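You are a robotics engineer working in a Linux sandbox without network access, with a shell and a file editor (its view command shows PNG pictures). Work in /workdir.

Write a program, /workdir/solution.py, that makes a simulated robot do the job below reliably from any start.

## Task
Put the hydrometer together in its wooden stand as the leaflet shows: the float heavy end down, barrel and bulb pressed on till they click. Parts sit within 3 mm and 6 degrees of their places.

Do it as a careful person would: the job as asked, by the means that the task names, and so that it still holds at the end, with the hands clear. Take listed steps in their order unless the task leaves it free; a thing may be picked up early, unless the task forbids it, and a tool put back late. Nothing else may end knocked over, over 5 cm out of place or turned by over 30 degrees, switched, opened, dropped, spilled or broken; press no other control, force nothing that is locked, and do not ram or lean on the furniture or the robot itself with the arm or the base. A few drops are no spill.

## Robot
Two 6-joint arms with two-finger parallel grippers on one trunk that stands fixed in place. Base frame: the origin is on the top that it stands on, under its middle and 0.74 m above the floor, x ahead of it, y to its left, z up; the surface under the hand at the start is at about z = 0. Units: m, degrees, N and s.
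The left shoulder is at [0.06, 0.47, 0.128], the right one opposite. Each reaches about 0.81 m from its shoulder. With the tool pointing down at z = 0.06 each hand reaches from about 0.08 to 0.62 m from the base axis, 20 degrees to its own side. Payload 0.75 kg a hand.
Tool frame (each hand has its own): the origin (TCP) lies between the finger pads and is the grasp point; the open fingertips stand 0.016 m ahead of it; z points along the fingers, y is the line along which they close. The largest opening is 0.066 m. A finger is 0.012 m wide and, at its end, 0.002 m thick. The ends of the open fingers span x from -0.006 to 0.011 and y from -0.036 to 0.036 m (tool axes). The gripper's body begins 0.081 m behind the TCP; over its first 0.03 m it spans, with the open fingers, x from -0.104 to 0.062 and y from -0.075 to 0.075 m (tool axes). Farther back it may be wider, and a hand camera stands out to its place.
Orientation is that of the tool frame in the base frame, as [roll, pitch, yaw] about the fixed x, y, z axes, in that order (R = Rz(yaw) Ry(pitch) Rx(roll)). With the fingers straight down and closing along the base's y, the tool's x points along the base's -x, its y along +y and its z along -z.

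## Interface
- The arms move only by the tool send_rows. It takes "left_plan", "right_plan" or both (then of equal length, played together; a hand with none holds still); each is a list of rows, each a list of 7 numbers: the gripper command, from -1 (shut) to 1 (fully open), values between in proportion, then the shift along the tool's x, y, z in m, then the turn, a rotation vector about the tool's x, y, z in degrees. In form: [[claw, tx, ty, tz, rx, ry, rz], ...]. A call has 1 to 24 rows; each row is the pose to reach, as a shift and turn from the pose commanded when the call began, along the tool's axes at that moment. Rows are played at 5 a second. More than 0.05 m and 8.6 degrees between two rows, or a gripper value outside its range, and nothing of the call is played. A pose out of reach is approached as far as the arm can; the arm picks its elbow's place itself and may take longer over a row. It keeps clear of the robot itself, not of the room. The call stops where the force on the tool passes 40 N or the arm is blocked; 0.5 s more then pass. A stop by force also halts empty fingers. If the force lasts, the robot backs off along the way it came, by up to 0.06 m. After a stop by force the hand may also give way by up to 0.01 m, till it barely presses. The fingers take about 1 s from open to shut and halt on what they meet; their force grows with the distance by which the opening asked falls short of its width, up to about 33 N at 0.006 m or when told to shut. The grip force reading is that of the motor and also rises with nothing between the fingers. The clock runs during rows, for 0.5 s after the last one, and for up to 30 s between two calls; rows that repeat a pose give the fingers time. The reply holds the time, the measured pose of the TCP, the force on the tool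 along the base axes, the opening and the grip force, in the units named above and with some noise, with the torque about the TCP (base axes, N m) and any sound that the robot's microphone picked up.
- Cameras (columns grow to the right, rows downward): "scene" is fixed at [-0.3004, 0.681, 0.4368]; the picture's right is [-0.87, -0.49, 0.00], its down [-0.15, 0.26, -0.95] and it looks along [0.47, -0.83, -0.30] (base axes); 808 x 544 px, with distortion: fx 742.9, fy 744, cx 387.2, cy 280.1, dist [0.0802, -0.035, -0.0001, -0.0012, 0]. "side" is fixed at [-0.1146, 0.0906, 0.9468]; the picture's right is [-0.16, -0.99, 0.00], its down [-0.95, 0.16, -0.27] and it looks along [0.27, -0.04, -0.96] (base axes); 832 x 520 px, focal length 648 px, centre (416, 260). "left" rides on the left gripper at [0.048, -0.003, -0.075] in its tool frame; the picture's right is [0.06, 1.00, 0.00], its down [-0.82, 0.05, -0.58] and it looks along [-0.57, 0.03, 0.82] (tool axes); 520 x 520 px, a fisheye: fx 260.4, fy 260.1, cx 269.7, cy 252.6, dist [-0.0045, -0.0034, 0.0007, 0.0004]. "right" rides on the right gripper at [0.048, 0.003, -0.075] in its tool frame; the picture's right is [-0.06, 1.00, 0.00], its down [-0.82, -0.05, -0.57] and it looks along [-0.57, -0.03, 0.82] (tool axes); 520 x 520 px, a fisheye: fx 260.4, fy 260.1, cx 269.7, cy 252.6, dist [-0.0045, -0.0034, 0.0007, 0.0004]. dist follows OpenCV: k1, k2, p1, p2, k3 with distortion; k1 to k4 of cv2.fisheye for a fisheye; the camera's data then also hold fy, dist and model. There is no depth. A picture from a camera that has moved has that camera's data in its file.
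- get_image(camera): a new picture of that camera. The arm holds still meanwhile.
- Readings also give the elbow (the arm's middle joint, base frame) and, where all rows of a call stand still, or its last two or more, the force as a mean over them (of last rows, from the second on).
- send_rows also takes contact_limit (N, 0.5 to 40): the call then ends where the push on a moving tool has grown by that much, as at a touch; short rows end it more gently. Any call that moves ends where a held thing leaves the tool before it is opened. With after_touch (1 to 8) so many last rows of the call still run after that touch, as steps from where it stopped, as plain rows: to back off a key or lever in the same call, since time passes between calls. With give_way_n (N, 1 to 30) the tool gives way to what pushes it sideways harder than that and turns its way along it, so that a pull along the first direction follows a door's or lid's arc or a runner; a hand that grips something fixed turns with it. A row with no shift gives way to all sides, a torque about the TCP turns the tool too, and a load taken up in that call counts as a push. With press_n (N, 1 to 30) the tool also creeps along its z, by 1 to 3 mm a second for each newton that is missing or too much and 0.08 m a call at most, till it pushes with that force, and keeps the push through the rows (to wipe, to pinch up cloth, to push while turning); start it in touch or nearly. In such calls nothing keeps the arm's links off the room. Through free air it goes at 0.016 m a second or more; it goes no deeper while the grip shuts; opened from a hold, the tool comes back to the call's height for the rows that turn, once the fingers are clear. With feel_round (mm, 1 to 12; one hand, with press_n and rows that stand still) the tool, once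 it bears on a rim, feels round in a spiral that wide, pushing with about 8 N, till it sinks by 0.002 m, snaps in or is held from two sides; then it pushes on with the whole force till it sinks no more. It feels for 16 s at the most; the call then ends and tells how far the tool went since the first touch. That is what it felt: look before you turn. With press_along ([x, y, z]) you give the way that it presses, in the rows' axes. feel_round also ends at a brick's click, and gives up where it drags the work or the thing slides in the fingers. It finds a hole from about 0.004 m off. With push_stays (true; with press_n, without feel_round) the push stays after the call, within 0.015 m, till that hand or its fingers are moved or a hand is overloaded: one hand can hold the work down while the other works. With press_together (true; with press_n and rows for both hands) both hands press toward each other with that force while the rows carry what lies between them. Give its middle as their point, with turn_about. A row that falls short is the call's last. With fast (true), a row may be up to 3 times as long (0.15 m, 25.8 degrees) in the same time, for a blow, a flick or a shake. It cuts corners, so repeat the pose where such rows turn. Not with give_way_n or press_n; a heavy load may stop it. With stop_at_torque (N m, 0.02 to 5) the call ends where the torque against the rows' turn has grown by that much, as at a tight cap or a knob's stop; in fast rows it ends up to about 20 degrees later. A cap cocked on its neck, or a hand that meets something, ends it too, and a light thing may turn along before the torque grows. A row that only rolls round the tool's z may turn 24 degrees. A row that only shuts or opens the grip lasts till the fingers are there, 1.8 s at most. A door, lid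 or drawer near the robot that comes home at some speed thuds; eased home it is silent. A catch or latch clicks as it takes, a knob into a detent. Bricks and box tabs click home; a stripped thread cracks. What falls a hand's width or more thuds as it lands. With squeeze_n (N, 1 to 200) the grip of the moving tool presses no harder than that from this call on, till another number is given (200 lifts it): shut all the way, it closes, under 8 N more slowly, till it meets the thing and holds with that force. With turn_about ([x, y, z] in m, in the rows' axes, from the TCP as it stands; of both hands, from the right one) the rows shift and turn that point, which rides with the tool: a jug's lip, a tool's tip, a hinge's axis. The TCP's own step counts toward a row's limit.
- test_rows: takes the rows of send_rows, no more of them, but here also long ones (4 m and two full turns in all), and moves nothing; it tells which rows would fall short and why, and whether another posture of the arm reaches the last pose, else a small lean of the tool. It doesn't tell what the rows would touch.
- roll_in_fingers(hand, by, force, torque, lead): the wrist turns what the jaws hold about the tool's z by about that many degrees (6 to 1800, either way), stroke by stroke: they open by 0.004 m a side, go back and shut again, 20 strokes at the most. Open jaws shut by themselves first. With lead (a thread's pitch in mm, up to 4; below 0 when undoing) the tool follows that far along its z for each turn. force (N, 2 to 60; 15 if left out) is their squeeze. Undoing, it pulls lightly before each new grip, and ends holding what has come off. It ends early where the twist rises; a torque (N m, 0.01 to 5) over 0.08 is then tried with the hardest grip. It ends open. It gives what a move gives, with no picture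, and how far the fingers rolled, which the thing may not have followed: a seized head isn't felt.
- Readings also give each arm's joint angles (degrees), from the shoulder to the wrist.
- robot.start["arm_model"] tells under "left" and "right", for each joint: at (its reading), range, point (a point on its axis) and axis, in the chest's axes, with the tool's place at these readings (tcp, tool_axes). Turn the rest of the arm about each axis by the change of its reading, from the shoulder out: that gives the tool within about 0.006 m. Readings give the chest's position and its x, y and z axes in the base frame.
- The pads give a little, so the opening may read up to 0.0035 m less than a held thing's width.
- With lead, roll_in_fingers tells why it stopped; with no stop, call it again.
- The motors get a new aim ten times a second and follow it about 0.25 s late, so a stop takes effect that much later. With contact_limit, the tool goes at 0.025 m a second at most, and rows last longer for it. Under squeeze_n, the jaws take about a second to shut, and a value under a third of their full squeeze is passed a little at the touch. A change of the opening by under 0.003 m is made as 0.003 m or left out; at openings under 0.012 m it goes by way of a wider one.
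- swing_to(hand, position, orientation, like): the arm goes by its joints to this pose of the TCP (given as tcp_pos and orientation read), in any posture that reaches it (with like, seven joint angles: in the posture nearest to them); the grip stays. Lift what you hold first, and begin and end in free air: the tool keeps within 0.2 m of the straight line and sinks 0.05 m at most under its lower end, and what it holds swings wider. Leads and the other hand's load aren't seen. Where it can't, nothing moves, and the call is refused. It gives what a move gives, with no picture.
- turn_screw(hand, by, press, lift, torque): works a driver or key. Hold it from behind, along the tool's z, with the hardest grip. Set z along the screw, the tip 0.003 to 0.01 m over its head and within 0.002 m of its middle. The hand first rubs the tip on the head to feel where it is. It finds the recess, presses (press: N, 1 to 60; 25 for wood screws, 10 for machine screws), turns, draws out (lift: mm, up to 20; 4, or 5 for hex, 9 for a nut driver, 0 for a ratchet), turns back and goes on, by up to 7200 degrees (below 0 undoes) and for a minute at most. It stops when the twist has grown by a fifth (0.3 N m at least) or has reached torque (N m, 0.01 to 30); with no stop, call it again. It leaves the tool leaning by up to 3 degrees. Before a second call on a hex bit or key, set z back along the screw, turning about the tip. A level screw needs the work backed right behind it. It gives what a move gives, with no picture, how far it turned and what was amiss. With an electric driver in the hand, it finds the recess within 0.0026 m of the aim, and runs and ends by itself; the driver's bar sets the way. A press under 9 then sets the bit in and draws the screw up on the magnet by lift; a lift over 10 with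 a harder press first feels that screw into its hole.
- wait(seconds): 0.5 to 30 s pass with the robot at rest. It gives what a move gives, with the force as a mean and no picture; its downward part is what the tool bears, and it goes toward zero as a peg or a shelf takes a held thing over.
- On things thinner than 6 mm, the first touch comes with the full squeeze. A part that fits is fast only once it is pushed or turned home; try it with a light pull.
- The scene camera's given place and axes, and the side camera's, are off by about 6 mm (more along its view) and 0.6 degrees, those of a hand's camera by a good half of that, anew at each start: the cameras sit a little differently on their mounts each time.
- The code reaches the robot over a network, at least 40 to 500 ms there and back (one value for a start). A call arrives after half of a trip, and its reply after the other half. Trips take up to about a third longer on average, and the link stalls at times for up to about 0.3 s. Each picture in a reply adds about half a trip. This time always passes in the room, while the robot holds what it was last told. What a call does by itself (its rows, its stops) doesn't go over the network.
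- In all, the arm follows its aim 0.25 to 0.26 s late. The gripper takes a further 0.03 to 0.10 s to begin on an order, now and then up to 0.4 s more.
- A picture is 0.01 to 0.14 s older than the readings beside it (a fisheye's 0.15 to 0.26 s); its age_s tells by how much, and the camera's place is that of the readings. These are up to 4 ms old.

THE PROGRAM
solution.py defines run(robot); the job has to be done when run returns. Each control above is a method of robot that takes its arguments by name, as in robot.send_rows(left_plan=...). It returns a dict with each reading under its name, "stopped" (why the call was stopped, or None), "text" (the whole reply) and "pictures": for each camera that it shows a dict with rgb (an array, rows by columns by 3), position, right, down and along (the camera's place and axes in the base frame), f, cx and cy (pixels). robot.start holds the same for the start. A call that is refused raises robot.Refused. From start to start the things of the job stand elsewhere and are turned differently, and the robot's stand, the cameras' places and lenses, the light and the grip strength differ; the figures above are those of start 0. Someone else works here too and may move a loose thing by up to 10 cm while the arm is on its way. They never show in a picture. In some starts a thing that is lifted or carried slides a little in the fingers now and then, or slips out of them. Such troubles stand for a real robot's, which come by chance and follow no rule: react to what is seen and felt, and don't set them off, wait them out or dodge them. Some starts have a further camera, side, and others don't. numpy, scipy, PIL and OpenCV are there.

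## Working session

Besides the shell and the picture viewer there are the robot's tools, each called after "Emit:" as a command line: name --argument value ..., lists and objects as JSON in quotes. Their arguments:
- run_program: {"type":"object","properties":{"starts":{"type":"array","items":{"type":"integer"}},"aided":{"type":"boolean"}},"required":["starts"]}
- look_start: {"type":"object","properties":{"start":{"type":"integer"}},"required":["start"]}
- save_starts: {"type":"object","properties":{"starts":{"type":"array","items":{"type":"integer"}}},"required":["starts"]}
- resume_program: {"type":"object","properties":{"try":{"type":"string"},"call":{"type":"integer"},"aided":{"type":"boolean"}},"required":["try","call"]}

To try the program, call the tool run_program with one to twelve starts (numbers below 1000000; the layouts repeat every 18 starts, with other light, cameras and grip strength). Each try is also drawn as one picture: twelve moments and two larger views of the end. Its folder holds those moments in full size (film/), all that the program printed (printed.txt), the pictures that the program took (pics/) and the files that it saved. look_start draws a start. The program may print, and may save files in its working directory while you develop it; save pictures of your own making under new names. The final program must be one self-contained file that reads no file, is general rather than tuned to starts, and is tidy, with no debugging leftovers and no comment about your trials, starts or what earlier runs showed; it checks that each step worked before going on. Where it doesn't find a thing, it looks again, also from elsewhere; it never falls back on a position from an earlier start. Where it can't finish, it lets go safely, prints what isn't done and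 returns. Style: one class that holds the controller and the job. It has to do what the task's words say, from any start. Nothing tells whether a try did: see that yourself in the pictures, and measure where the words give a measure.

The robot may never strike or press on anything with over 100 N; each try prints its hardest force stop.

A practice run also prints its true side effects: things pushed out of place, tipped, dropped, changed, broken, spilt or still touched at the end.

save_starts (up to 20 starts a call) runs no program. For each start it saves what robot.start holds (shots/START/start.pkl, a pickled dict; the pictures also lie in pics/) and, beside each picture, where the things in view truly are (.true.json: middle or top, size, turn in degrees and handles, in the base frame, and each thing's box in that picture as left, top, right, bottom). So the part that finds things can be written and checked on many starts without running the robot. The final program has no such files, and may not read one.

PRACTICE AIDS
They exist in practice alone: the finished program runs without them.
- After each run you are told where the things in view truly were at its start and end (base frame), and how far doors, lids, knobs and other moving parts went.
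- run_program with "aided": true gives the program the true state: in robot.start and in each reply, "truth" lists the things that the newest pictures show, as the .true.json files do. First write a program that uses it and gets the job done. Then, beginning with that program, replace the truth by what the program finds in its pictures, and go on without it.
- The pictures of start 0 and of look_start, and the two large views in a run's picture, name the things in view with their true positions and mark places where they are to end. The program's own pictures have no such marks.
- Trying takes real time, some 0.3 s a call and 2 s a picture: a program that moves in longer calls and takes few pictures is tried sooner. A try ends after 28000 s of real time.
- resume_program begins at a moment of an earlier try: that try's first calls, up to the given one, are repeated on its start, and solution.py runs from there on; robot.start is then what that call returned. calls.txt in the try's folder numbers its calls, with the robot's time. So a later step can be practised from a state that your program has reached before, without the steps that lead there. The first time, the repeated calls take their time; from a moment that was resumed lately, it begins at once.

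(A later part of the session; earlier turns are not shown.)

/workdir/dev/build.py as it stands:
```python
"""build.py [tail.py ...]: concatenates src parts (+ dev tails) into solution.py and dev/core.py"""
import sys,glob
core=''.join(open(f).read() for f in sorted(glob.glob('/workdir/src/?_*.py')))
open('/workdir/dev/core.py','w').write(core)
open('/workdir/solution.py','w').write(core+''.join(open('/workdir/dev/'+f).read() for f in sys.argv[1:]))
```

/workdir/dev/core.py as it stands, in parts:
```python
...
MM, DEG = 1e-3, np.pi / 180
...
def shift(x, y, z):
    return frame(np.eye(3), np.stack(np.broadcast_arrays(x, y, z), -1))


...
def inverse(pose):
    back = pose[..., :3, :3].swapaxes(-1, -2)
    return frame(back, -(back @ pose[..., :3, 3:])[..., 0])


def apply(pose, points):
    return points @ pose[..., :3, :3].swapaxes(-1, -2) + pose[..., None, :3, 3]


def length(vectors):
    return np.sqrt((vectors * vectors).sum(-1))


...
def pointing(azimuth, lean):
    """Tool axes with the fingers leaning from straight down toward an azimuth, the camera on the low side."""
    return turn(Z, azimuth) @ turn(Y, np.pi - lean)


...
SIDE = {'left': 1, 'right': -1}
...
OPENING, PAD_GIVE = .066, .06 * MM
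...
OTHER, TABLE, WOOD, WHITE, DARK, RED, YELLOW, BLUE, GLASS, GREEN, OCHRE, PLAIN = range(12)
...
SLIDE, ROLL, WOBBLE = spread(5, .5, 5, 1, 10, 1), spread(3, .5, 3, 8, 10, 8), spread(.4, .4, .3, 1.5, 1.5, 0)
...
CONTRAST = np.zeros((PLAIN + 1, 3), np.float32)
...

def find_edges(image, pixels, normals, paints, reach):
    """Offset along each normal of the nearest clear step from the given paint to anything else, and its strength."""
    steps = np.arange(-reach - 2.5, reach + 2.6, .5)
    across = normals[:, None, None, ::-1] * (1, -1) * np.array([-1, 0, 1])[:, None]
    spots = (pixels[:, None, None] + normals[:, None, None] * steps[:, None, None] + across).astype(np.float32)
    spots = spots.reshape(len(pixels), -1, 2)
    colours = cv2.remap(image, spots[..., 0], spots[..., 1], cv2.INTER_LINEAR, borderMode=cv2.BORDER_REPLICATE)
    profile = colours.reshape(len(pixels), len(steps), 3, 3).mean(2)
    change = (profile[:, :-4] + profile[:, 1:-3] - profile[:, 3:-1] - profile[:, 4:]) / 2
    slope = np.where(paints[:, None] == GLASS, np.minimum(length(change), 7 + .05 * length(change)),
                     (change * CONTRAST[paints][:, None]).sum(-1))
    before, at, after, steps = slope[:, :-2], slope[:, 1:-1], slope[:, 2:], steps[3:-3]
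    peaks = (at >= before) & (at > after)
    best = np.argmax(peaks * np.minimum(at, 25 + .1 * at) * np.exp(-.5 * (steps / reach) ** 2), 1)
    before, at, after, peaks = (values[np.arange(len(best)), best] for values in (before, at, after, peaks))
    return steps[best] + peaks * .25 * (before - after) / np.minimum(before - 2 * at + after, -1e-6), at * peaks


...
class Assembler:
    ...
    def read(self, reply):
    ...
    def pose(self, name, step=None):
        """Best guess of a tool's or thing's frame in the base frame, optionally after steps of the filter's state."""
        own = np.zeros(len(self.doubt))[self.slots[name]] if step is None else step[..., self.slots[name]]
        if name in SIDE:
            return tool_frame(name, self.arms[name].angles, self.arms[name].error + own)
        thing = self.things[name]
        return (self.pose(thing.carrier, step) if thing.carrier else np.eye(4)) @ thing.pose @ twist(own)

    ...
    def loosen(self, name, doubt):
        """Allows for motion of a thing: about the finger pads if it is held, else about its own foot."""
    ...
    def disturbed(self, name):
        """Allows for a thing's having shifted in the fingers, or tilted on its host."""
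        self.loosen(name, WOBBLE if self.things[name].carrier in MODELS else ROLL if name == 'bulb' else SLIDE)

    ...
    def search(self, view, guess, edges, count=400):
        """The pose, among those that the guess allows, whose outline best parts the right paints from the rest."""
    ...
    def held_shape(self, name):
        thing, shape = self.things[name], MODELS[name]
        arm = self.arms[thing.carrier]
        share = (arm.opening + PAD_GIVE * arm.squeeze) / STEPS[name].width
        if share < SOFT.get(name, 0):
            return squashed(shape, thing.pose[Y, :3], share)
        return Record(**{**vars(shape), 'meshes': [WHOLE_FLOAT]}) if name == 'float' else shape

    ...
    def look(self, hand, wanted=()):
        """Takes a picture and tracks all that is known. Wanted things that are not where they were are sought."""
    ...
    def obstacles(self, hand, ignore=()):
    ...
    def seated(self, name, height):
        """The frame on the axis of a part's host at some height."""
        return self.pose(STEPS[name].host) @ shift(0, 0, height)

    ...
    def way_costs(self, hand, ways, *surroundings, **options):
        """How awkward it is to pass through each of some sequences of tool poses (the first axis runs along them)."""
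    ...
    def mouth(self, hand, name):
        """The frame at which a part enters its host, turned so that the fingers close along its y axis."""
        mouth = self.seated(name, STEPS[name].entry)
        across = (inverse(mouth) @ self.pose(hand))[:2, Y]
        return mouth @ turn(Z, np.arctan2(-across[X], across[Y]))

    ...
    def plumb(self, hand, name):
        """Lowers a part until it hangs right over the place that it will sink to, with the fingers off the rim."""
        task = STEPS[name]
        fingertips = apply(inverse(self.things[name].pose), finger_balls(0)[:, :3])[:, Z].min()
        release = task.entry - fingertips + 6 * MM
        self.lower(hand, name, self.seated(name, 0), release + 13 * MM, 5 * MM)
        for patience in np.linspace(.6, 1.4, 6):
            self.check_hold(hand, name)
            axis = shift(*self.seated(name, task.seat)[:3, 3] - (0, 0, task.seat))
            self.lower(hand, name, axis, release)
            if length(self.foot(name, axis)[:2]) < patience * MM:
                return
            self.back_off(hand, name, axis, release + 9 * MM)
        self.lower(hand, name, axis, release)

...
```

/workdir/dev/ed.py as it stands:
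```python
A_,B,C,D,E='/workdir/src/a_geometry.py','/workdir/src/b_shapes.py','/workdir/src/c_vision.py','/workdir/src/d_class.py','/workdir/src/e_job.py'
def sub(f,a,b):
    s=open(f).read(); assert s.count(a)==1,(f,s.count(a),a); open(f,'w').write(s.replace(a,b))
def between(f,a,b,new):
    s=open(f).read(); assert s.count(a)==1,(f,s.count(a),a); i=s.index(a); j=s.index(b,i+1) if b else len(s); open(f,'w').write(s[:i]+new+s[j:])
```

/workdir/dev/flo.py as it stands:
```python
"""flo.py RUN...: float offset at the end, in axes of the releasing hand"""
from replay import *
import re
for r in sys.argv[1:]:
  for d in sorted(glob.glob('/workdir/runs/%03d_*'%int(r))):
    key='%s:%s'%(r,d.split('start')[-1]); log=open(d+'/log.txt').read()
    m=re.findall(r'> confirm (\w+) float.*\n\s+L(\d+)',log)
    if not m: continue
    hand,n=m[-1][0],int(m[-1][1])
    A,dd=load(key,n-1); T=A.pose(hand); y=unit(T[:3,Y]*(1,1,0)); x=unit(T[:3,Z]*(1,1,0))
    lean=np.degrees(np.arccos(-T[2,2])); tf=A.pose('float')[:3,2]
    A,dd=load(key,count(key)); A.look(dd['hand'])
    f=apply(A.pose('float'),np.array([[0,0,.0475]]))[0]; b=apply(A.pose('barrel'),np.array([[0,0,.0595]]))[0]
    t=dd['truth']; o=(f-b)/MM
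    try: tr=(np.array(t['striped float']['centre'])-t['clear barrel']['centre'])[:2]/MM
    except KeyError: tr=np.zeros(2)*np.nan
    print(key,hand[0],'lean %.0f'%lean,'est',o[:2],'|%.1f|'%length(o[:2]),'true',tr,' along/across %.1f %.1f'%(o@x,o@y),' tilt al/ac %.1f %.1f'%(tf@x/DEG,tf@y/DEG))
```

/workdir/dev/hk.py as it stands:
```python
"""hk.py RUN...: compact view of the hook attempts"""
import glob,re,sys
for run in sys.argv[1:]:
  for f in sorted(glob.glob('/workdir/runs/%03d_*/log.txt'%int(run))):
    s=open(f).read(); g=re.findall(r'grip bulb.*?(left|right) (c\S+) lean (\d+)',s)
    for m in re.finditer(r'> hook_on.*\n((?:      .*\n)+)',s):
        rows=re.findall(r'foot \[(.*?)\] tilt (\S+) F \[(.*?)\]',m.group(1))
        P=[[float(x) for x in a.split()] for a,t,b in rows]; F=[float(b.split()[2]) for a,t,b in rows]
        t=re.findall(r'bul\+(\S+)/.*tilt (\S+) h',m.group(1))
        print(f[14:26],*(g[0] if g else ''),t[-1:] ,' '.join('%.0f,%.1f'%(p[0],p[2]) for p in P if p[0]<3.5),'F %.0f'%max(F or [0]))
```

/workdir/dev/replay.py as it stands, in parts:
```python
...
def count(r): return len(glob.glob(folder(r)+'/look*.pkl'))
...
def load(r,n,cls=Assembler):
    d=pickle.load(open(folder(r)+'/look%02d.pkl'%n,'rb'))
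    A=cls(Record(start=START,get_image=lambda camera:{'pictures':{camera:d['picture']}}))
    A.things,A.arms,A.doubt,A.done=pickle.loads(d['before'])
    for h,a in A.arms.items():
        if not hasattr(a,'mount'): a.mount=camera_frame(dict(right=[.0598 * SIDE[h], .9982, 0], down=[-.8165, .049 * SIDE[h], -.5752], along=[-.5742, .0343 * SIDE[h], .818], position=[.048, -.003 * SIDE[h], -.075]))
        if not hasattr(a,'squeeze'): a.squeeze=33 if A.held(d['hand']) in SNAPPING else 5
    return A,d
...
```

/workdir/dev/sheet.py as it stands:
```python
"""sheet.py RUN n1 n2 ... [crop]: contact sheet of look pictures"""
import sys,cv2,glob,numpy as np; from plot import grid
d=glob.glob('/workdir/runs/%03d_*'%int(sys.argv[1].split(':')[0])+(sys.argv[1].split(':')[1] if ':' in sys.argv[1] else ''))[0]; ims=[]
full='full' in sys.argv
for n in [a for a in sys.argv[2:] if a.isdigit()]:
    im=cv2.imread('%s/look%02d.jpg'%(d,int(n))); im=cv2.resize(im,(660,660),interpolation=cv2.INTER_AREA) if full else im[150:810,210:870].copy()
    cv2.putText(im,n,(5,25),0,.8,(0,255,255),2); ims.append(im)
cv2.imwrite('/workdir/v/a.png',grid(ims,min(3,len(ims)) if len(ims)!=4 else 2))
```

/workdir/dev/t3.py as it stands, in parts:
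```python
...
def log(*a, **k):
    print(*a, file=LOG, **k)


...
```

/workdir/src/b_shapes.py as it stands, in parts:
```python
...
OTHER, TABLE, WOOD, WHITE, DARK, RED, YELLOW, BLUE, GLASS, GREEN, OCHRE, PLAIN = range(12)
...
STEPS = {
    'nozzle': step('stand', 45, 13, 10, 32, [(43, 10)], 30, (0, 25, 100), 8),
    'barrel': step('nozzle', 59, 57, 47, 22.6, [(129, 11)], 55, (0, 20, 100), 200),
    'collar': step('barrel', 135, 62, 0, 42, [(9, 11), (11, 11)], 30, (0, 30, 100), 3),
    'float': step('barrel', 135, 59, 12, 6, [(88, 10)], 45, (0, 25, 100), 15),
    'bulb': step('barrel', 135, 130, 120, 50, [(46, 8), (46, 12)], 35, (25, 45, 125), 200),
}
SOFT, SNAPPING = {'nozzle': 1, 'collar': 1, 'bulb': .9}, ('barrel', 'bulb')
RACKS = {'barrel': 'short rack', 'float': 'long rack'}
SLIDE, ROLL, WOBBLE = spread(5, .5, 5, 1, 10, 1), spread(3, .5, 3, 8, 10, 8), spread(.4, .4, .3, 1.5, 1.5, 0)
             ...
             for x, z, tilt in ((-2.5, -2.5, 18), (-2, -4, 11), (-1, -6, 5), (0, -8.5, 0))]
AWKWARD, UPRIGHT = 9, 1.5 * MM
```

Emit:
run_program --starts '[175,176,177,178,179,180,181,182,183,184,185,186]' --aided true

```text
start 175: the program ran to its end; ended at 435 s after 269 calls; force stops 0; side effects: none; picture: runs/043_start175/film.png
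truly, at the start (base frame, m): rubber nozzle middle [0.205, 0.164, 0.03], turned -171.0 degrees; yellow collar middle [0.264, -0.206, 0.013], turned -37.0 degrees; striped float middle [0.218, -0.151, 0.056], turned -90.0 degrees; clear barrel middle [0.062, 0.277, 0.076], turned -58.0 degrees; red rubber bulb middle [0.115, -0.174, 0.023], turned -126.0 degrees; leaflet middle [0.444, 0.143, 0.133], turned -107.0 degrees; long drying rack middle [0.218, -0.236, 0.02], turned -90.0 degrees; drying rack middle [0.086, 0.239, 0.025], turned -58.0 degrees
truly, at the end (base frame, m): rubber nozzle middle [0.18, 0.02, 0.04], turned -120.0 degrees; yellow collar middle [0.181, 0.021, 0.064], turned -80.0 degrees; striped float middle [0.181, 0.019, 0.117], turned -69.0 degrees; clear barrel middle [0.18, 0.02, 0.125], turned 41.0 degrees; red rubber bulb middle [0.18, 0.02, 0.213], turned -84.0 degrees; leaflet middle [0.444, 0.143, 0.133], turned -107.0 degrees; long drying rack middle [0.218, -0.236, 0.02], turned -90.0 degrees; drying rack middle [0.086, 0.239, 0.025], turned -58.0 degrees
The hydrometer is assembled.

start 176: the program ran to its end; ended at 427 s after 270 calls; force stops 0; side effects: none; picture: runs/043_start176/film.png
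truly, at the start (base frame, m): rubber nozzle middle [0.092, 0.082, 0.03], turned 123.0 degrees; yellow collar middle [0.142, -0.331, 0.007], turned -76.0 degrees; striped float middle [0.254, -0.173, 0.056], turned -93.0 degrees; clear barrel middle [0.199, 0.314, 0.076], turned -75.0 degrees; red rubber bulb middle [0.103, -0.096, 0.023], turned -168.0 degrees; leaflet middle [0.442, 0.051, 0.133], turned -98.0 degrees; long drying rack middle [0.25, -0.258, 0.02], turned -93.0 degrees; drying rack middle [0.211, 0.271, 0.025], turned -75.0 degrees
truly, at the end (base frame, m): rubber nozzle middle [0.181, 0.021, 0.04], turned -175.0 degrees; yellow collar middle [0.181, 0.02, 0.064], turned -138.0 degrees; striped float middle [0.181, 0.018, 0.117], turned -77.0 degrees; clear barrel middle [0.181, 0.02, 0.125], turned 5.0 degrees; red rubber bulb middle [0.181, 0.02, 0.213], turned -104.0 degrees; drying rack middle [0.211, 0.271, 0.025], turned -75.0 degrees; long drying rack middle [0.25, -0.258, 0.02], turned -93.0 degrees; leaflet middle [0.442, 0.051, 0.133], turned -98.0 degrees
The hydrometer is assembled.

start 177: the program ran to its end; ended at 528 s after 279 calls; force stops 0; side effects: none; picture: runs/043_start177/film.png
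truly, at the start (base frame, m): rubber nozzle middle [0.061, -0.075, 0.03], turned -43.0 degrees; yellow collar middle [0.254, -0.187, 0.007], turned -48.0 degrees; striped float middle [0.16, -0.135, 0.056], turned -90.0 degrees; clear barrel middle [0.184, 0.319, 0.076], turned -121.0 degrees; red rubber bulb middle [0.009, -0.22, 0.023], turned 126.0 degrees; leaflet middle [0.441, -0.073, 0.133], turned -101.0 degrees; long drying rack middle [0.16, -0.22, 0.02], turned -90.0 degrees; drying rack middle [0.161, 0.28, 0.025], turned -121.0 degrees
truly, at the end (base frame, m): rubber nozzle middle [0.18, 0.02, 0.04], turned -106.0 degrees; yellow collar middle [0.18, 0.019, 0.064], turned -178.0 degrees; striped float middle [0.18, 0.019, 0.117], turned -109.0 degrees; clear barrel middle [0.18, 0.019, 0.125], turned -122.0 degrees; red rubber bulb middle [0.18, 0.019, 0.213], turned -37.0 degrees; drying rack middle [0.161, 0.28, 0.025], turned -121.0 degrees; long drying rack middle [0.16, -0.22, 0.02], turned -90.0 degrees; leaflet middle [0.441, -0.073, 0.133], turned -101.0 degrees
Trouble: the hydrometer leans in its stand
Trouble: the hydrometer leans in its stand
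Trouble: the hydrometer leans in its stand
Not done: the hydrometer is not seen to stand upright

start 178: the program ran to its end; ended at 473 s after 268 calls; force stops 0; side effects: none; picture: runs/043_start178/film.png
truly, at the start (base frame, m): rubber nozzle middle [0.12, 0.237, 0.03], turned 112.0 degrees; yellow collar middle [0.277, -0.358, 0.014], turned -124.0 degrees; striped float middle [0.287, -0.241, 0.056], turned -116.0 degrees; clear barrel middle [0.207, 0.167, 0.076], turned -91.0 degrees; red rubber bulb middle [0.052, -0.189, 0.023], turned 43.0 degrees; leaflet middle [0.483, 0.004, 0.133], turned -80.0 degrees; drying rack middle [0.205, 0.122, 0.025], turned -91.0 degrees; long drying rack middle [0.249, -0.317, 0.02], turned -116.0 degrees
truly, at the end (base frame, m): rubber nozzle middle [0.18, -0.08, 0.04], turned 112.0 degrees; yellow collar middle [0.18, -0.079, 0.064], turned -40.0 degrees; striped float middle [0.181, -0.08, 0.117], turned -152.0 degrees; clear barrel middle [0.18, -0.08, 0.125], turned -40.0 degrees; red rubber bulb middle [0.18, -0.08, 0.213], turned -68.0 degrees; long drying rack middle [0.249, -0.317, 0.02], turned -116.0 degrees; drying rack middle [0.205, 0.122, 0.025], turned -91.0 degrees
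The hydrometer is assembled.

start 179: the program ran to its end; ended at 477 s after 314 calls; force stops 0; side effects: none; picture: runs/043_start179/film.png
truly, at the start (base frame, m): rubber nozzle middle [0.225, 0.146, 0.03], turned 129.0 degrees; yellow collar middle [-0.002, -0.168, 0.007], turned 160.0 degrees; striped float middle [0.178, -0.165, 0.056], turned -77.0 degrees; clear barrel middle [0.031, 0.274, 0.076], turned -58.0 degrees; red rubber bulb middle [0.104, 0.002, 0.023], turned 136.0 degrees; leaflet middle [0.455, 0.089, 0.133], turned -70.0 degrees; long drying rack middle [0.197, -0.248, 0.02], turned -77.0 degrees; drying rack middle [0.055, 0.236, 0.025], turned -58.0 degrees
truly, at the end (base frame, m): rubber nozzle middle [0.18, 0.02, 0.04], turned 131.0 degrees; yellow collar middle [0.18, 0.02, 0.064], turned 88.0 degrees; striped float middle [0.18, 0.019, 0.117], turned -97.0 degrees; clear barrel middle [0.18, 0.02, 0.125], turned 60.0 degrees; red rubber bulb middle [0.18, 0.02, 0.213], turned -31.0 degrees; long drying rack middle [0.197, -0.248, 0.02], turned -77.0 degrees; leaflet middle [0.455, 0.089, 0.133], turned -70.0 degrees; drying rack middle [0.055, 0.236, 0.025], turned -58.0 degrees
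The hydrometer is assembled.

start 180: the program ran to its end; ended at 459 s after 293 calls; force stops 0; side effects: none; picture: runs/043_start180/film.png
truly, at the start (base frame, m): rubber nozzle middle [0.102, 0.014, 0.03], turned 128.0 degrees; yellow collar middle [0.047, -0.171, 0.007], turned 114.0 degrees; striped float middle [0.16, -0.135, 0.056], turned -90.0 degrees; clear barrel middle [0.23, 0.239, 0.076], turned -126.0 degrees; red rubber bulb middle [0.261, -0.094, 0.023], turned 74.0 degrees; leaflet middle [0.456, -0.037, 0.133], turned -103.0 degrees; long drying rack middle [0.16, -0.22, 0.02], turned -90.0 degrees; drying rack middle [0.203, 0.203, 0.025], turned -126.0 degrees
truly, at the end (base frame, m): rubber nozzle middle [0.181, 0.02, 0.04], turned -170.0 degrees; yellow collar middle [0.18, 0.02, 0.064], turned 77.0 degrees; striped float middle [0.18, 0.018, 0.117], turned -114.0 degrees; clear barrel middle [0.181, 0.02, 0.125], turned -43.0 degrees; red rubber bulb middle [0.181, 0.02, 0.213], turned -15.0 degrees; drying rack middle [0.203, 0.203, 0.025], turned -126.0 degrees; long drying rack middle [0.16, -0.221, 0.02], turned -90.0 degrees
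The hydrometer is assembled.

start 181: the program ran to its end; ended at 467 s after 260 calls; force stops 0; side effects: none; picture: runs/043_start181/film.png
truly, at the start (base frame, m): rubber nozzle middle [0.25, -0.071, 0.03], turned -109.0 degrees; yellow collar middle [0.152, -0.044, 0.013], turned 2.0 degrees; striped float middle [0.16, -0.135, 0.056], turned -90.0 degrees; clear barrel middle [0.186, 0.289, 0.076], turned -88.0 degrees; red rubber bulb middle [0.042, -0.167, 0.023], turned -165.0 degrees; leaflet middle [0.468, -0.068, 0.133], turned -87.0 degrees; long drying rack middle [0.16, -0.22, 0.02], turned -90.0 degrees; drying rack middle [0.187, 0.244, 0.025], turned -88.0 degrees
truly, at the end (base frame, m): rubber nozzle middle [0.181, 0.02, 0.04], turned -66.0 degrees; yellow collar middle [0.181, 0.02, 0.064], turned -38.0 degrees; striped float middle [0.181, 0.019, 0.117], turned -112.0 degrees; clear barrel middle [0.181, 0.02, 0.125], turned -6.0 degrees; red rubber bulb middle [0.181, 0.02, 0.213], turned 26.0 degrees; drying rack middle [0.187, 0.245, 0.025], turned -88.0 degrees; long drying rack middle [0.16, -0.221, 0.02], turned -90.0 degrees; leaflet middle [0.468, -0.068, 0.133], turned -87.0 degrees
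The hydrometer is assembled.

start 182: the program ran to its end; ended at 582 s after 289 calls; force stops 0; side effects: none; picture: runs/043_start182/film.png
truly, at the start (base frame, m): rubber nozzle middle [0.217, 0.019, 0.03], turned 17.0 degrees; yellow collar middle [0.115, 0.038, 0.015], turned -49.0 degrees; striped float middle [0.119, 0.158, 0.056], turned 122.0 degrees; clear barrel middle [0.037, -0.259, 0.076], turned 101.0 degrees; red rubber bulb middle [0.273, 0.152, 0.023], turned 13.0 degrees; long drying rack middle [0.075, 0.231, 0.02], turned 122.0 degrees; drying rack middle [0.028, -0.215, 0.025], turned 101.0 degrees
truly, at the end (base frame, m): rubber nozzle middle [0.12, -0.02, 0.04], turned 16.0 degrees; yellow collar middle [0.12, -0.021, 0.064], turned 40.0 degrees; striped float middle [0.121, -0.019, 0.117], turned 108.0 degrees; clear barrel middle [0.12, -0.02, 0.125], turned 10.0 degrees; red rubber bulb middle [0.12, -0.02, 0.213], turned 55.0 degrees; long drying rack middle [0.075, 0.231, 0.02], turned 122.0 degrees
The hydrometer is assembled.

start 183: the program ran to its end; ended at 445 s after 276 calls; force stops 0; side effects: none; picture: runs/043_start183/film.png
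truly, at the start (base frame, m): rubber nozzle middle [0.251, -0.324, 0.03], turned -127.0 degrees; yellow collar middle [0.219, 0.345, 0.013], turned -135.0 degrees; striped float middle [0.169, 0.139, 0.056], turned 70.0 degrees; clear barrel middle [0.189, -0.225, 0.076], turned 121.0 degrees; red rubber bulb middle [0.041, 0.13, 0.023], turned 11.0 degrees; long drying rack middle [0.198, 0.219, 0.02], turned 70.0 degrees; drying rack middle [0.166, -0.186, 0.025], turned 121.0 degrees
truly, at the end (base frame, m): rubber nozzle middle [0.12, -0.02, 0.04], turned -99.0 degrees; yellow collar middle [0.119, -0.02, 0.064], turned -25.0 degrees; striped float middle [0.12, -0.02, 0.117], turned 92.0 degrees; clear barrel middle [0.119, -0.019, 0.125], turned 121.0 degrees; red rubber bulb middle [0.119, -0.019, 0.213], turned 61.0 degrees; long drying rack middle [0.197, 0.218, 0.02], turned 70.0 degrees; drying rack middle [0.166, -0.186, 0.025], turned 121.0 degrees
Trouble: the collar is not seen in the fingers
Trouble: the collar is not seen in the fingers
The hydrometer is assembled.

start 184: the program ran to its end; ended at 448 s after 287 calls; force stops 0; side effects: none; picture: runs/043_start184/film.png
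truly, at the start (base frame, m): rubber nozzle middle [0.152, 0.068, 0.038], turned -90.0 degrees; yellow collar middle [0.093, -0.289, 0.007], turned -43.0 degrees; striped float middle [0.232, -0.133, 0.056], turned -96.0 degrees; clear barrel middle [0.13, 0.236, 0.076], turned -107.0 degrees; red rubber bulb middle [0.045, -0.118, 0.023], turned 155.0 degrees; leaflet middle [0.485, 0.054, 0.133], turned -91.0 degrees; long drying rack middle [0.223, -0.217, 0.02], turned -96.0 degrees; drying rack middle [0.117, 0.193, 0.025], turned -107.0 degrees
truly, at the end (base frame, m): rubber nozzle middle [0.181, 0.02, 0.04], turned -111.0 degrees; yellow collar middle [0.18, 0.02, 0.064], turned -120.0 degrees; striped float middle [0.18, 0.02, 0.117], turned -85.0 degrees; clear barrel middle [0.181, 0.02, 0.125], turned -109.0 degrees; red rubber bulb middle [0.181, 0.02, 0.213], turned -27.0 degrees; long drying rack middle [0.223, -0.217, 0.02], turned -96.0 degrees; drying rack middle [0.117, 0.193, 0.025], turned -107.0 degrees
The hydrometer is assembled.

start 185: the program ran to its end; ended at 511 s after 267 calls; force stops 0; side effects: none; picture: runs/043_start185/film.png
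truly, at the start (base frame, m): rubber nozzle middle [0.098, 0.117, 0.03], turned 85.0 degrees; yellow collar middle [0.067, -0.188, 0.007], turned 35.0 degrees; striped float middle [0.187, -0.188, 0.056], turned -62.0 degrees; clear barrel middle [0.041, 0.287, 0.076], turned -60.0 degrees; red rubber bulb middle [0.318, -0.125, 0.023], turned 136.0 degrees; leaflet middle [0.489, -0.06, 0.133], turned -83.0 degrees; long drying rack middle [0.227, -0.263, 0.02], turned -62.0 degrees; drying rack middle [0.063, 0.248, 0.025], turned -60.0 degrees
truly, at the end (base frame, m): rubber nozzle middle [0.18, 0.02, 0.04], turned 134.0 degrees; yellow collar middle [0.179, 0.02, 0.064], turned -11.0 degrees; striped float middle [0.18, 0.019, 0.117], turned -74.0 degrees; clear barrel middle [0.18, 0.02, 0.125], turned 30.0 degrees; red rubber bulb middle [0.18, 0.02, 0.213], turned -109.0 degrees; long drying rack middle [0.227, -0.263, 0.02], turned -62.0 degrees; drying rack middle [0.063, 0.248, 0.025], turned -60.0 degrees
The hydrometer is assembled.

start 186: the program ran to its end; ended at 494 s after 282 calls; force stops 0; side effects: none; picture: runs/043_start186/film.png
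truly, at the start (base frame, m): rubber nozzle middle [0.221, 0.086, 0.03], turned 79.0 degrees; yellow collar middle [0.035, -0.123, 0.007], turned 165.0 degrees; striped float middle [0.172, -0.224, 0.056], turned -75.0 degrees; clear barrel middle [0.085, 0.261, 0.076], turned -90.0 degrees; red rubber bulb middle [0.062, -0.234, 0.023], turned 111.0 degrees; leaflet middle [0.426, -0.051, 0.133], turned -100.0 degrees; long drying rack middle [0.194, -0.306, 0.02], turned -75.0 degrees; drying rack middle [0.085, 0.216, 0.025], turned -90.0 degrees
truly, at the end (base frame, m): rubber nozzle middle [0.129, -0.03, 0.04], turned 81.0 degrees; yellow collar middle [0.129, -0.031, 0.064], turned 154.0 degrees; striped float middle [0.131, -0.031, 0.117], turned -99.0 degrees; clear barrel middle [0.129, -0.03, 0.125], turned -51.0 degrees; red rubber bulb middle [0.129, -0.03, 0.213], turned -32.0 degrees; long drying rack middle [0.194, -0.306, 0.02], turned -75.0 degrees; drying rack middle [0.085, 0.216, 0.025], turned -90.0 degrees; leaflet middle [0.426, -0.051, 0.133], turned -100.0 degrees
The hydrometer is assembled.
```

```bash
cd /workdir/dev; python hk.py 43 | cut -c1-150; python flo.py 43; sed -n '/> straighten/,$p' ../runs/043_start177/log.txt | head -14; sed -n '/> pick collar/,/> pick float/p' ../runs/043_start183/log.txt | cut -c1-160
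```

```text
043_start175 right c2.7 55 [('0.83', '25.6/26.0')] 2,2.3 0,0.9 -1,0.1 -4,-1.4 -3,-1.2 -2,-2.6 -2,-6.4 0,-7.4 F 4
043_start176 right c2.6 50 [('0.78', '24.1/23.0')] 2,2.2 1,0.9 -1,0.1 -2,-0.1 -4,-1.1 -3,-0.5 -1,-3.2 -1,-5.1 -1,-7.4 F 4
043_start177 right c6.8 55 [('0.79', '23.1/22.0')] 2,2.6 0,1.1 -2,-0.1 -4,-0.9 -4,-2.7 -2,-3.8 -1,-4.1 0,-8.1 F 3
043_start178 right c5.3 110 [('0.89', '24.8/24.0')] 2,0.8 -0,0.6 -2,-0.5 -4,-0.8 -3,-2.9 -2,-5.6 -1,-6.9 0,-8.7 F 3
043_start179 right c5.1 40 [('0.84', '25.8/27.0')] 2,2.8 0,1.3 -1,-0.6 -4,-0.6 -2,0.2 -3,-2.5 -0,-4.9 -1,-8.5 F 4
043_start180 right c2.5 55 [('0.79', '24.4/23.0')] 3,1.2 0,3.2 0,3.3 0,1.5 -1,0.1 -3,-2.6 -1,-1.0 -3,-2.7 -1,-7.9 -0,-9.0 F 5
043_start181 right c4.1 50 [('0.75', '24.8/23.0')] 3,2.9 2,0.8 -0,0.9 -2,0.9 -3,-1.6 -2,0.2 -2,-4.3 -2,-5.4 0,-7.6 F 7
043_start182 left c3.7 85 [('0.84', '25.1/24.0')] 3,2.3 1,1.1 -0,0.1 -2,0.3 -4,-1.3 -3,-0.1 -2,-3.1 -1,-6.4 -0,-8.6 F 4
043_start183 left c7.0 115 [('0.88', '25.3/25.0')] 3,2.7 2,2.5 -0,1.2 -2,-0.8 -3,-1.4 -2,-1.5 -2,-2.8 -0,-7.7 -1,-9.3 F 4
043_start184 right c7.0 65 [('0.77', '24.0/24.0')] 3,1.9 -0,1.0 -1,0.1 -3,-0.5 -4,-1.7 -5,-2.2 -4,-2.0 -0,-6.0 0,-7.3 F 3
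043_start185 right c2.7 85 [('0.86', '24.9/24.0')] 3,2.9 2,2.7 1,1.7 -0,-0.1 -3,-1.1 -2,-1.9 -2,-2.3 -2,-6.8 -0,-9.0 F 3
043_start186 right c5.4 105 [('0.84', '25.3/24.0')] 3,3.4 1,1.3 0,1.6 -2,0.1 -3,-1.1 -1,-1.5 -3,-3.8 -1,-7.5 -0,-9.0 F 4
43:175 r lean 24 est [ 0.3 -0.6] |0.7| true [ 1. -1.]  along/across -0.7 0.1  tilt al/ac 0.3 -1.1
43:176 r lean 24 est [ 0.1 -2. ] |2.0| true [ 0. -2.]  along/across -1.9 0.7  tilt al/ac 0.3 0.1
43:177 r lean 25 est [-0.   0.1] |0.1| true [0. 0.]  along/across 0.1 -0.1  tilt al/ac -0.2 0.3
43:178 r lean 25 est [ 0.5 -0. ] |0.5| true [1. 0.]  along/across -0.1 -0.5  tilt al/ac -0.2 -0.1
43:179 r lean 24 est [-0.5 -0.8] |1.0| true [ 0. -1.]  along/across -0.3 0.9  tilt al/ac 0.1 -0.0
43:180 r lean 24 est [-0.2 -1.9] |1.9| true [-1. -2.]  along/across -1.3 1.3  tilt al/ac 0.1 0.1
43:181 r lean 24 est [ 0.1 -1.3] |1.3| true [ 0. -1.]  along/across -1.0 0.7  tilt al/ac 0.4 -0.1
43:182 l lean 34 est [0.8 0.8] |1.1| true [1. 1.]  along/across -1.0 -0.5  tilt al/ac 0.5 0.3
43:183 r lean 35 est [ 0.4 -0.5] |0.7| true [ 1. -1.]  along/across -0.6 0.3  tilt al/ac -0.0 0.0
43:184 r lean 24 est [ 0.  -0.6] |0.6| true [-1.  0.]  along/across -0.5 0.3  tilt al/ac -0.1 0.2
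43:185 r lean 24 est [-0.3 -0.7] |0.7| true [ 0. -1.]  along/across -0.4 0.6  tilt al/ac 0.1 -0.1
43:186 r lean 30 est [ 1.1 -0.3] |1.1| true [ 2. -1.]  along/across -1.1 -0.0  tilt al/ac 0.1 0.6
> straighten  c259 t458
  L51 c261 r sta+ lr+ sr+ bar+0.83/0 col+0.72/0 flo+0.77/0 bul+0.94/0
  L52 c265 l sta+ lr+ bar+0.86/1 col-0.48/0 flo+0.80/0 bul+0.94/1
  lean [-0.5 -1.6  0. ] [180.  20.  40.] [180.  19. 213.]
  TROUBLE the hydrometer leans in its stand c265
> recover  c265 t474
> straighten  c265 t474
  L53 c268 r sta+ lr+ sr+ bar+0.88/0 col+0.70/0 flo+0.73/0 bul+0.96/0
  L54 c271 l sta+ lr+ bar+0.82/0 col-0.49/0 flo+0.73/1 bul+0.95/0
  lean [-0.4 -1.5  0. ] [180.  20.  40.] [180.  19. 213.]
  TROUBLE the hydrometer leans in its stand c271
> recover  c271 t497
> straighten  c271 t497
  L55 c274 r sta+ lr+ sr+ bar+0.89/0 col+0.71/0 flo+0.73/0 bul+0.95/0
> pick collar c98 t168
  grip collar () left c2.0 lean 30 az 89 open 62 at [210.1 343.1   6.9]
  L25 c103 l lr+ col+0.59/2
  L26 c105 l lr+ col+0.59/1
  L27 c108 l lr+ col+0.58/1
  L28 c112 l lr+ col+0.56/0 err [0.6 1.2 0.5] tilt 18.7/19.0 htilt 1.2/1.0
> insert left collar c112 t192
  > enter left collar c112 t192
    L29 c116 l sta+ sr+ noz+0.90/0 bar+0.80/0 col-0.44/6 bul+0.83/1 err [-0.6  0.1  0.8] tilt 1.3/2.0 htilt 1.2/1.0
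    TROUBLE the collar is not seen in the fingers c116
> recover  c116 t203
> insert left collar c118 t206
  > enter left collar c118 t206
    L30 c120 l sta+ sr+ noz+0.83/0 bar+0.83/0 col-0.48/9 bul+0.81/1 err [-0.8 -0.6  0.7] tilt 1.0/2.0 htilt 1.2/1.0
    TROUBLE the collar is not seen in the fingers c120
> recover  c120 t208
> insert left collar c122 t211
  > enter left collar c122 t211
    L31 c124 l sta+ sr+ noz+0.85/0 bar+0.85/0 col+0.51/8 bul+0.82/0 err [-0.6  0.2  0.8] tilt 2.0/2.0 htilt 1.2/1.0
    L32 c126 l sta+ sr+ noz+0.88/0 bar+0.84/0 col+0.54/4 bul+0.83/0 err [-0.3 -0.1  0.4] tilt 2.2/2.0 htilt 1.1/1.0
    L33 c133 l sta+ sr+ noz+0.86/0 bar+0.86/0 col+0.53/1 bul+0.81/0 err [-0.5 -0.4  0.6] tilt 2.2/1.0 htilt 1.1/1.0
    . foot collar [-0.1  0.3  0.5] F 2.4
    . foot collar [-0.   0.   0.4] F 1.6
    . foot collar [-0.1 -0.2 -2.4] F 2.0
    . foot collar [ 0.9 -0.5 -3.2] F 3.0
    . foot collar [ 0.7 -0.4 -5.4] F 2.0
  > slide_down left collar c138 t228
  > confirm left collar c156 t253
    L34 c157 l sta+ sr+ bar+0.89/1 col+0.67/1 bul+0.87/1
> pick float c157 t253
```

```bash
cd /workdir/dev; python sheet.py 43:183 27 28 29 33; cd ../runs; for p in noz bar col flo bul; do echo $p; cat 043*/log.txt 030*/log.txt 029*/log.txt | grep " err " | grep -o "$p[+-][0-9.]*/[0-9]* " >/dev/null; done; python - <<'EOF'
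import glob,re,numpy as np
S={}
for f in glob.glob('/workdir/runs/043*/log.txt')+glob.glob('/workdir/runs/030*/log.txt')+glob.glob('/workdir/runs/029*/log.txt'):
    cur=None
    for l in open(f):
        m=re.search(r'> pick (\w+)',l)
        if m: cur=m.group(1)[:3]
        if ' err ' in l:
            m=re.search(cur+r'[+-]([0-9.]+)/(\d+)',l)
            if m: S.setdefault(cur,[]).append(float(m.group(1)))
for k,v in S.items(): print(k,len(v),np.percentile(v,[0,2,10,50,90]).round(2))
EOF
```

```text
noz
bar
col
flo
bul
noz 145 [0.61 0.65 0.75 0.9  0.96]
bar 144 [0.83 0.87 0.92 0.95 0.96]
col 153 [0.44 0.53 0.65 0.77 0.9 ]
flo 199 [0.6  0.63 0.69 0.81 0.89]
bul 148 [0.47 0.66 0.73 0.81 0.87]
```

View /workdir/v/a.png

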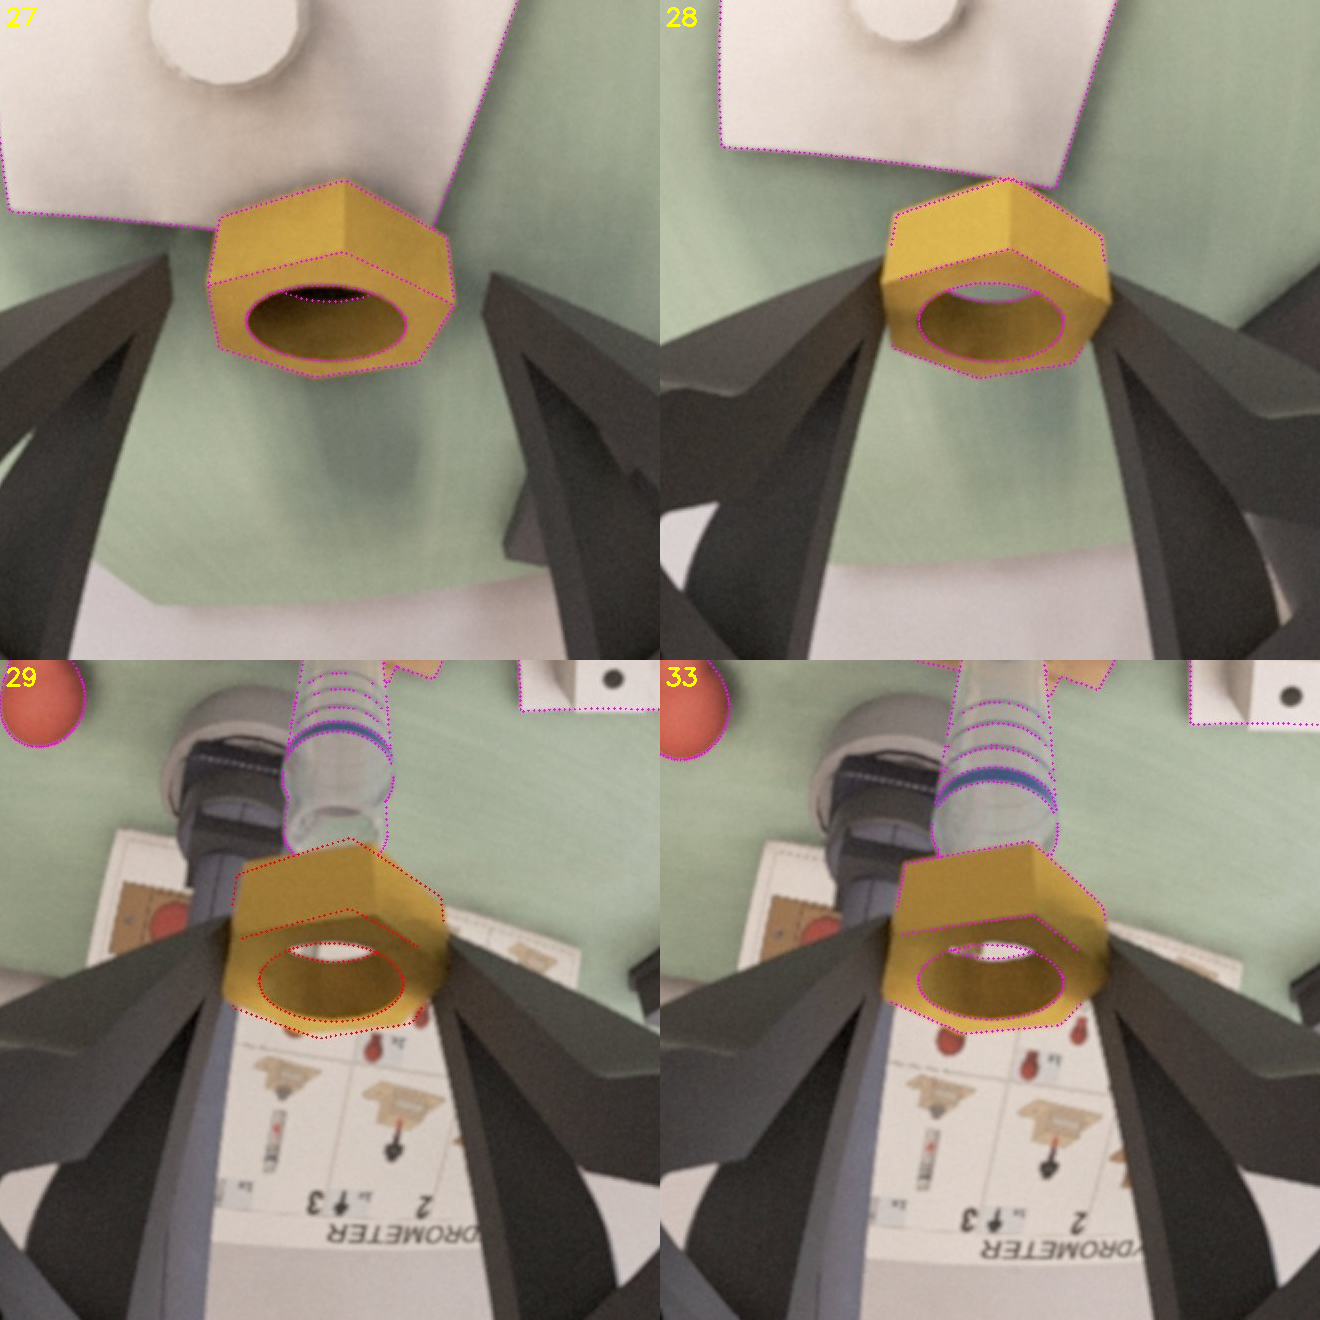

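```bash
cd /workdir/dev; python flo.py 29 30 32 | awk '{print $1,$4,$(NF-5),$(NF-4),$(NF-1),$NF}' | tr '\n' ';'; cat > c1.py <<'EOF'
from replay import *
import core,re
src=open('core.py').read()
def variant(a,b):
    g={}; assert a in src; exec(src.replace(a,b),g); return g['find_edges']
plain=core.find_edges
free=variant("    before, at, after, steps = slope","    slope[np.isin(paints,(YELLOW,OCHRE))]=np.abs(slope[np.isin(paints,(YELLOW,OCHRE))])\n    before, at, after, steps = slope")
class T(Assembler):
    roll=False
    def trace(self,view,name,fit):
        if name=='collar': self.last=fit
    def disturbed(self,name):
        if self.roll and name=='collar' and self.things[name].carrier in SIDE: self.loosen(name,ROLL)
        else: super().disturbed(name)
res={}
for f in sorted(glob.glob('/workdir/runs/043_start*/log.txt')+glob.glob('/workdir/runs/030_start*/log.txt')):
    m=re.search(r'> enter \w+ collar.*\n\s+L(\d+)',open(f).read())
    r='%d:%s'%(int(f.split('/')[3][:3]),f.split('start')[1].split('/')[0]); line=r
    for fe,roll,force in ((plain,0,0),(free,1,0),(free,1,1)):
        core.find_edges=fe
        A,d=load(r,int(m.group(1)),T); h=d['hand']; A.roll=roll
        if force: A.disturbed('collar')
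        v=A.look(h); P=A.pose('collar'); t=d['truth']['yellow collar']
        e=(apply(P,np.array([[0,0,.007]]))[0]-t['centre'])-(apply(A.pose('barrel'),np.array([[0,0,.0675]]))[0]-d['truth'].get('clear barrel',{'centre':np.full(3,np.nan)})['centre'])
        e=(inverse(A.mouth(h,'collar'))[:3,:3]@e)*1e3
        res.setdefault((fe is free,roll,force),[]).append([*e,np.degrees(np.arccos(P[2,2]))-t['tilt'],A.last.support])
        line+=' | %.2f/%.0f t%.0f/%d'%(A.last.support,A.last.strain,np.degrees(np.arccos(P[2,2])),t['tilt'])
    if '183' in r or res[False,0,0][-1][-1]<.65: print(line)
np.set_printoptions(precision=2)
for k,v in res.items(): print(k,np.nanmean(v,0),np.nanstd(v,0),np.min(v,0)[-1])
EOF
python c1.py
```

```text
29:140 24 -0.9 0.1 0.9 0.8;29:141 25 -0.5 -0.1 -0.0 0.0;29:142 25 -0.1 0.6 -0.3 -0.0;29:143 24 -0.6 -0.6 -0.1 -0.0;29:144 24 -0.7 -0.0 0.4 -0.4;29:145 24 0.2 0.1 0.3 0.4;29:146 34 -0.6 -0.6 -0.3 0.3;29:147 35 -0.2 0.7 -0.1 1.0;29:148 24 -0.6 0.5 0.3 -0.2;29:149 24 -0.5 0.5 0.2 0.1;29:150 30 -0.6 0.1 0.2 -0.2;29:154 24 -0.6 1.3 0.0 0.3;30:151 44 -0.4 -3.0 0.0 0.3;30:152 34 -0.5 -1.0 0.1 -0.4;30:153 25 -0.3 -0.0 0.2 -0.2;30:155 24 -0.4 1.1 0.3 -0.4;30:156 25 -0.4 0.0 0.2 0.1;30:157 25 -0.5 0.5 0.1 0.1;30:158 25 -0.9 -0.0 -0.2 -0.1;30:159 25 -0.3 0.8 0.2 -0.1;30:160 24 -0.0 -0.3 -0.2 -0.1;30:161 25 -1.0 0.9 -1.3 -0.2;30:162 24 -0.9 0.1 0.7 -0.1;30:163 24 -0.7 0.1 0.4 0.4;32:166 24 -0.3 0.2 0.2 0.3;32:167 24 2.6 -1.2 0.2 -0.1;32:169 44 -0.9 -0.8 -0.1 0.0;32:170 35 -0.7 -1.1 0.1 0.2;32:171 24 -0.7 0.2 0.2 -0.5;32:174 24 -0.7 0.9 0.2 0.4;30:151 | 0.65/0 t1/2 | 0.73/0 t1/2 | 0.72/0 t1/2
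30:156 | 0.63/1 t0/0 | 0.72/1 t0/0 | 0.72/0 t1/0
43:183 | 0.44/6 t1/2 | 0.69/1 t2/2 | 0.70/1 t2/2
43:184 | 0.63/8 t1/2 | 0.74/1 t0/2 | 0.74/1 t0/2
(False, 0, 0) [ 0.29  0.29  1.22 -0.02  0.76] [0.74 0.51 0.76 0.52 0.11] 0.44241516476169257
(True, 1, 0) [0.27 0.29 1.22 0.   0.82] [0.74 0.52 0.76 0.56 0.07] 0.6928131398680435
(True, 1, 1) [0.27 0.29 1.19 0.05 0.83] [0.72 0.52 0.78 0.58 0.07] 0.6956523675864743
```

```bash
cd /workdir/dev; cat > e.py <<'EOF'
from ed import *
sub(C,"""    slope = np.where(paints[:, None] == GLASS, np.minimum(length(change), 7 + .05 * length(change)),
                     (change * CONTRAST[paints][:, None]).sum(-1))
""","""    slope = (change * CONTRAST[paints][:, None]).sum(-1)
    slope = np.where(np.isin(paints, (YELLOW, OCHRE))[:, None], np.abs(slope), slope)
    slope = np.where(paints[:, None] == GLASS, np.minimum(length(change), 7 + .05 * length(change)), slope)
""")
sub(D,"ROLL if name == 'bulb' else SLIDE","ROLL if name in ROLLING else SLIDE")
sub(B,"SOFT, SNAPPING = {'nozzle': 1, 'collar': 1, 'bulb': .9}, ('barrel', 'bulb')","SNAPPING, ROLLING = ('barrel', 'bulb'), ('collar', 'bulb')\nSQUASHED_BELOW = {'nozzle': 1, 'collar': 1, 'bulb': .9}")
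sub(D,"SOFT.get(","SQUASHED_BELOW.get(")
sub(B,"AWKWARD, UPRIGHT = 9, 1.5 * MM","AWKWARD, UPRIGHT = 9, 2 * MM\nFLOAT_DRIFT = np.array([-.6, -.4, 0]) * MM")
sub(E,"""            axis = shift(*self.seated(name, task.seat)[:3, 3] - (0, 0, task.seat))
""","""            drift = self.mouth(hand, name)[:3, :3] @ (FLOAT_DRIFT * (1, SIDE[hand], 1))
            axis = shift(*self.seated(name, task.seat)[:3, 3] - (0, 0, task.seat) - drift)
""")
EOF
python e.py; python build.py t3.py; cat > s1.py <<'EOF'
from replay import *
for r in ('43:177','43:182','43:178','43:186'):
  A,d=load(r,count(r)); A.look(d['hand']); spot=STEPS['bulb'].grips[0]
  middle=(A.pose('bulb')@shift(0,0,spot.height))[:3,3]
  az,le=np.meshgrid(np.arange(0,360,20)*DEG,np.arange(-60,91,10)*DEG)
  grips=pointing(az,le)@inverse(spot.pad)
  ways=np.array([shift(*middle)@grips@shift(0,0,-b) for b in (0,.06)])
  c=np.minimum(*[A.way_costs(h,ways,OPENING,A.obstacles(h,('bulb',))) for h in SIDE])
  print(r,middle*1e3)
  for l,row in zip(le[:,0],c): print('%4.0f'%(l/DEG),''.join('.' if x==np.inf else str(min(9,int(x))) for x in row))
EOF
python s1.py | paste - - - - - - - - - - - - - - - - - | cut -c1-420
```

```text
43:177 [175.7  16.8 224.8]	 -60 .0000.........0000	 -50 .0000........10000	 -40 .0000........20000	 -30 .0000.........000.	 -20 .0000.........000.	 -10 .0001..........10.	   0 ..................	  10 ......1...0011....	  20 .....100..0000....	  30 .....000..0000....	  40 ....20000.00002...	  50 ....20000.0000....	  60 .....0000.0000....	  70 .....0000.0000....	  80 .....00...0000....	  90 .....00....000....
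43:182 [109.6 -22.3 224.8]	 -60 .000...........000	 -50 .000..........1000	 -40 .000..........1000	 -30 .00...........2000	 -20 0..............100	 -10 ..................	   0 ..................	  10 ..................	  20 ......2000........	  30 ......000.01......	  40 .....1000.000.....	  50 .....0000.000.....	  60 ......000.000.....	  70 ......000.0002....	  80 .....0000.0001....	  90 .....0000.0001....
43:178 [189.6 -81.2 224.4]	 -60 ..000.........2000	 -50 ..000.........2000	 -40 2.000.........0000	 -30 0..01........10000	 -20 0...2........20000	 -10 000112......1.0000	   0 00000000000....000	  10 ...10000000.......	  20 ....000000...2....	  30 ....000000..01....	  40 .....00002.000....	  50 .....2000..000....	  60 .....2000..000....	  70 .....0000..000....	  80 .....0000..000....	  90 .....0000..000....
43:186 [134.9 -31.2 224.6]	 -60 00000..........000	 -50 00001..........000	 -40 0000...........000	 -30 0001...........000	 -20 112.............11	 -10 ..................	   0 ..................	  10 ..................	  20 .......21112......	  30 ......1000001.....	  40 ......0000000.....	  50 ......00000002....	  60 ......00000000....	  70 ......00000000....	  80 ......002.0000....	  90 .....001..2000....
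```

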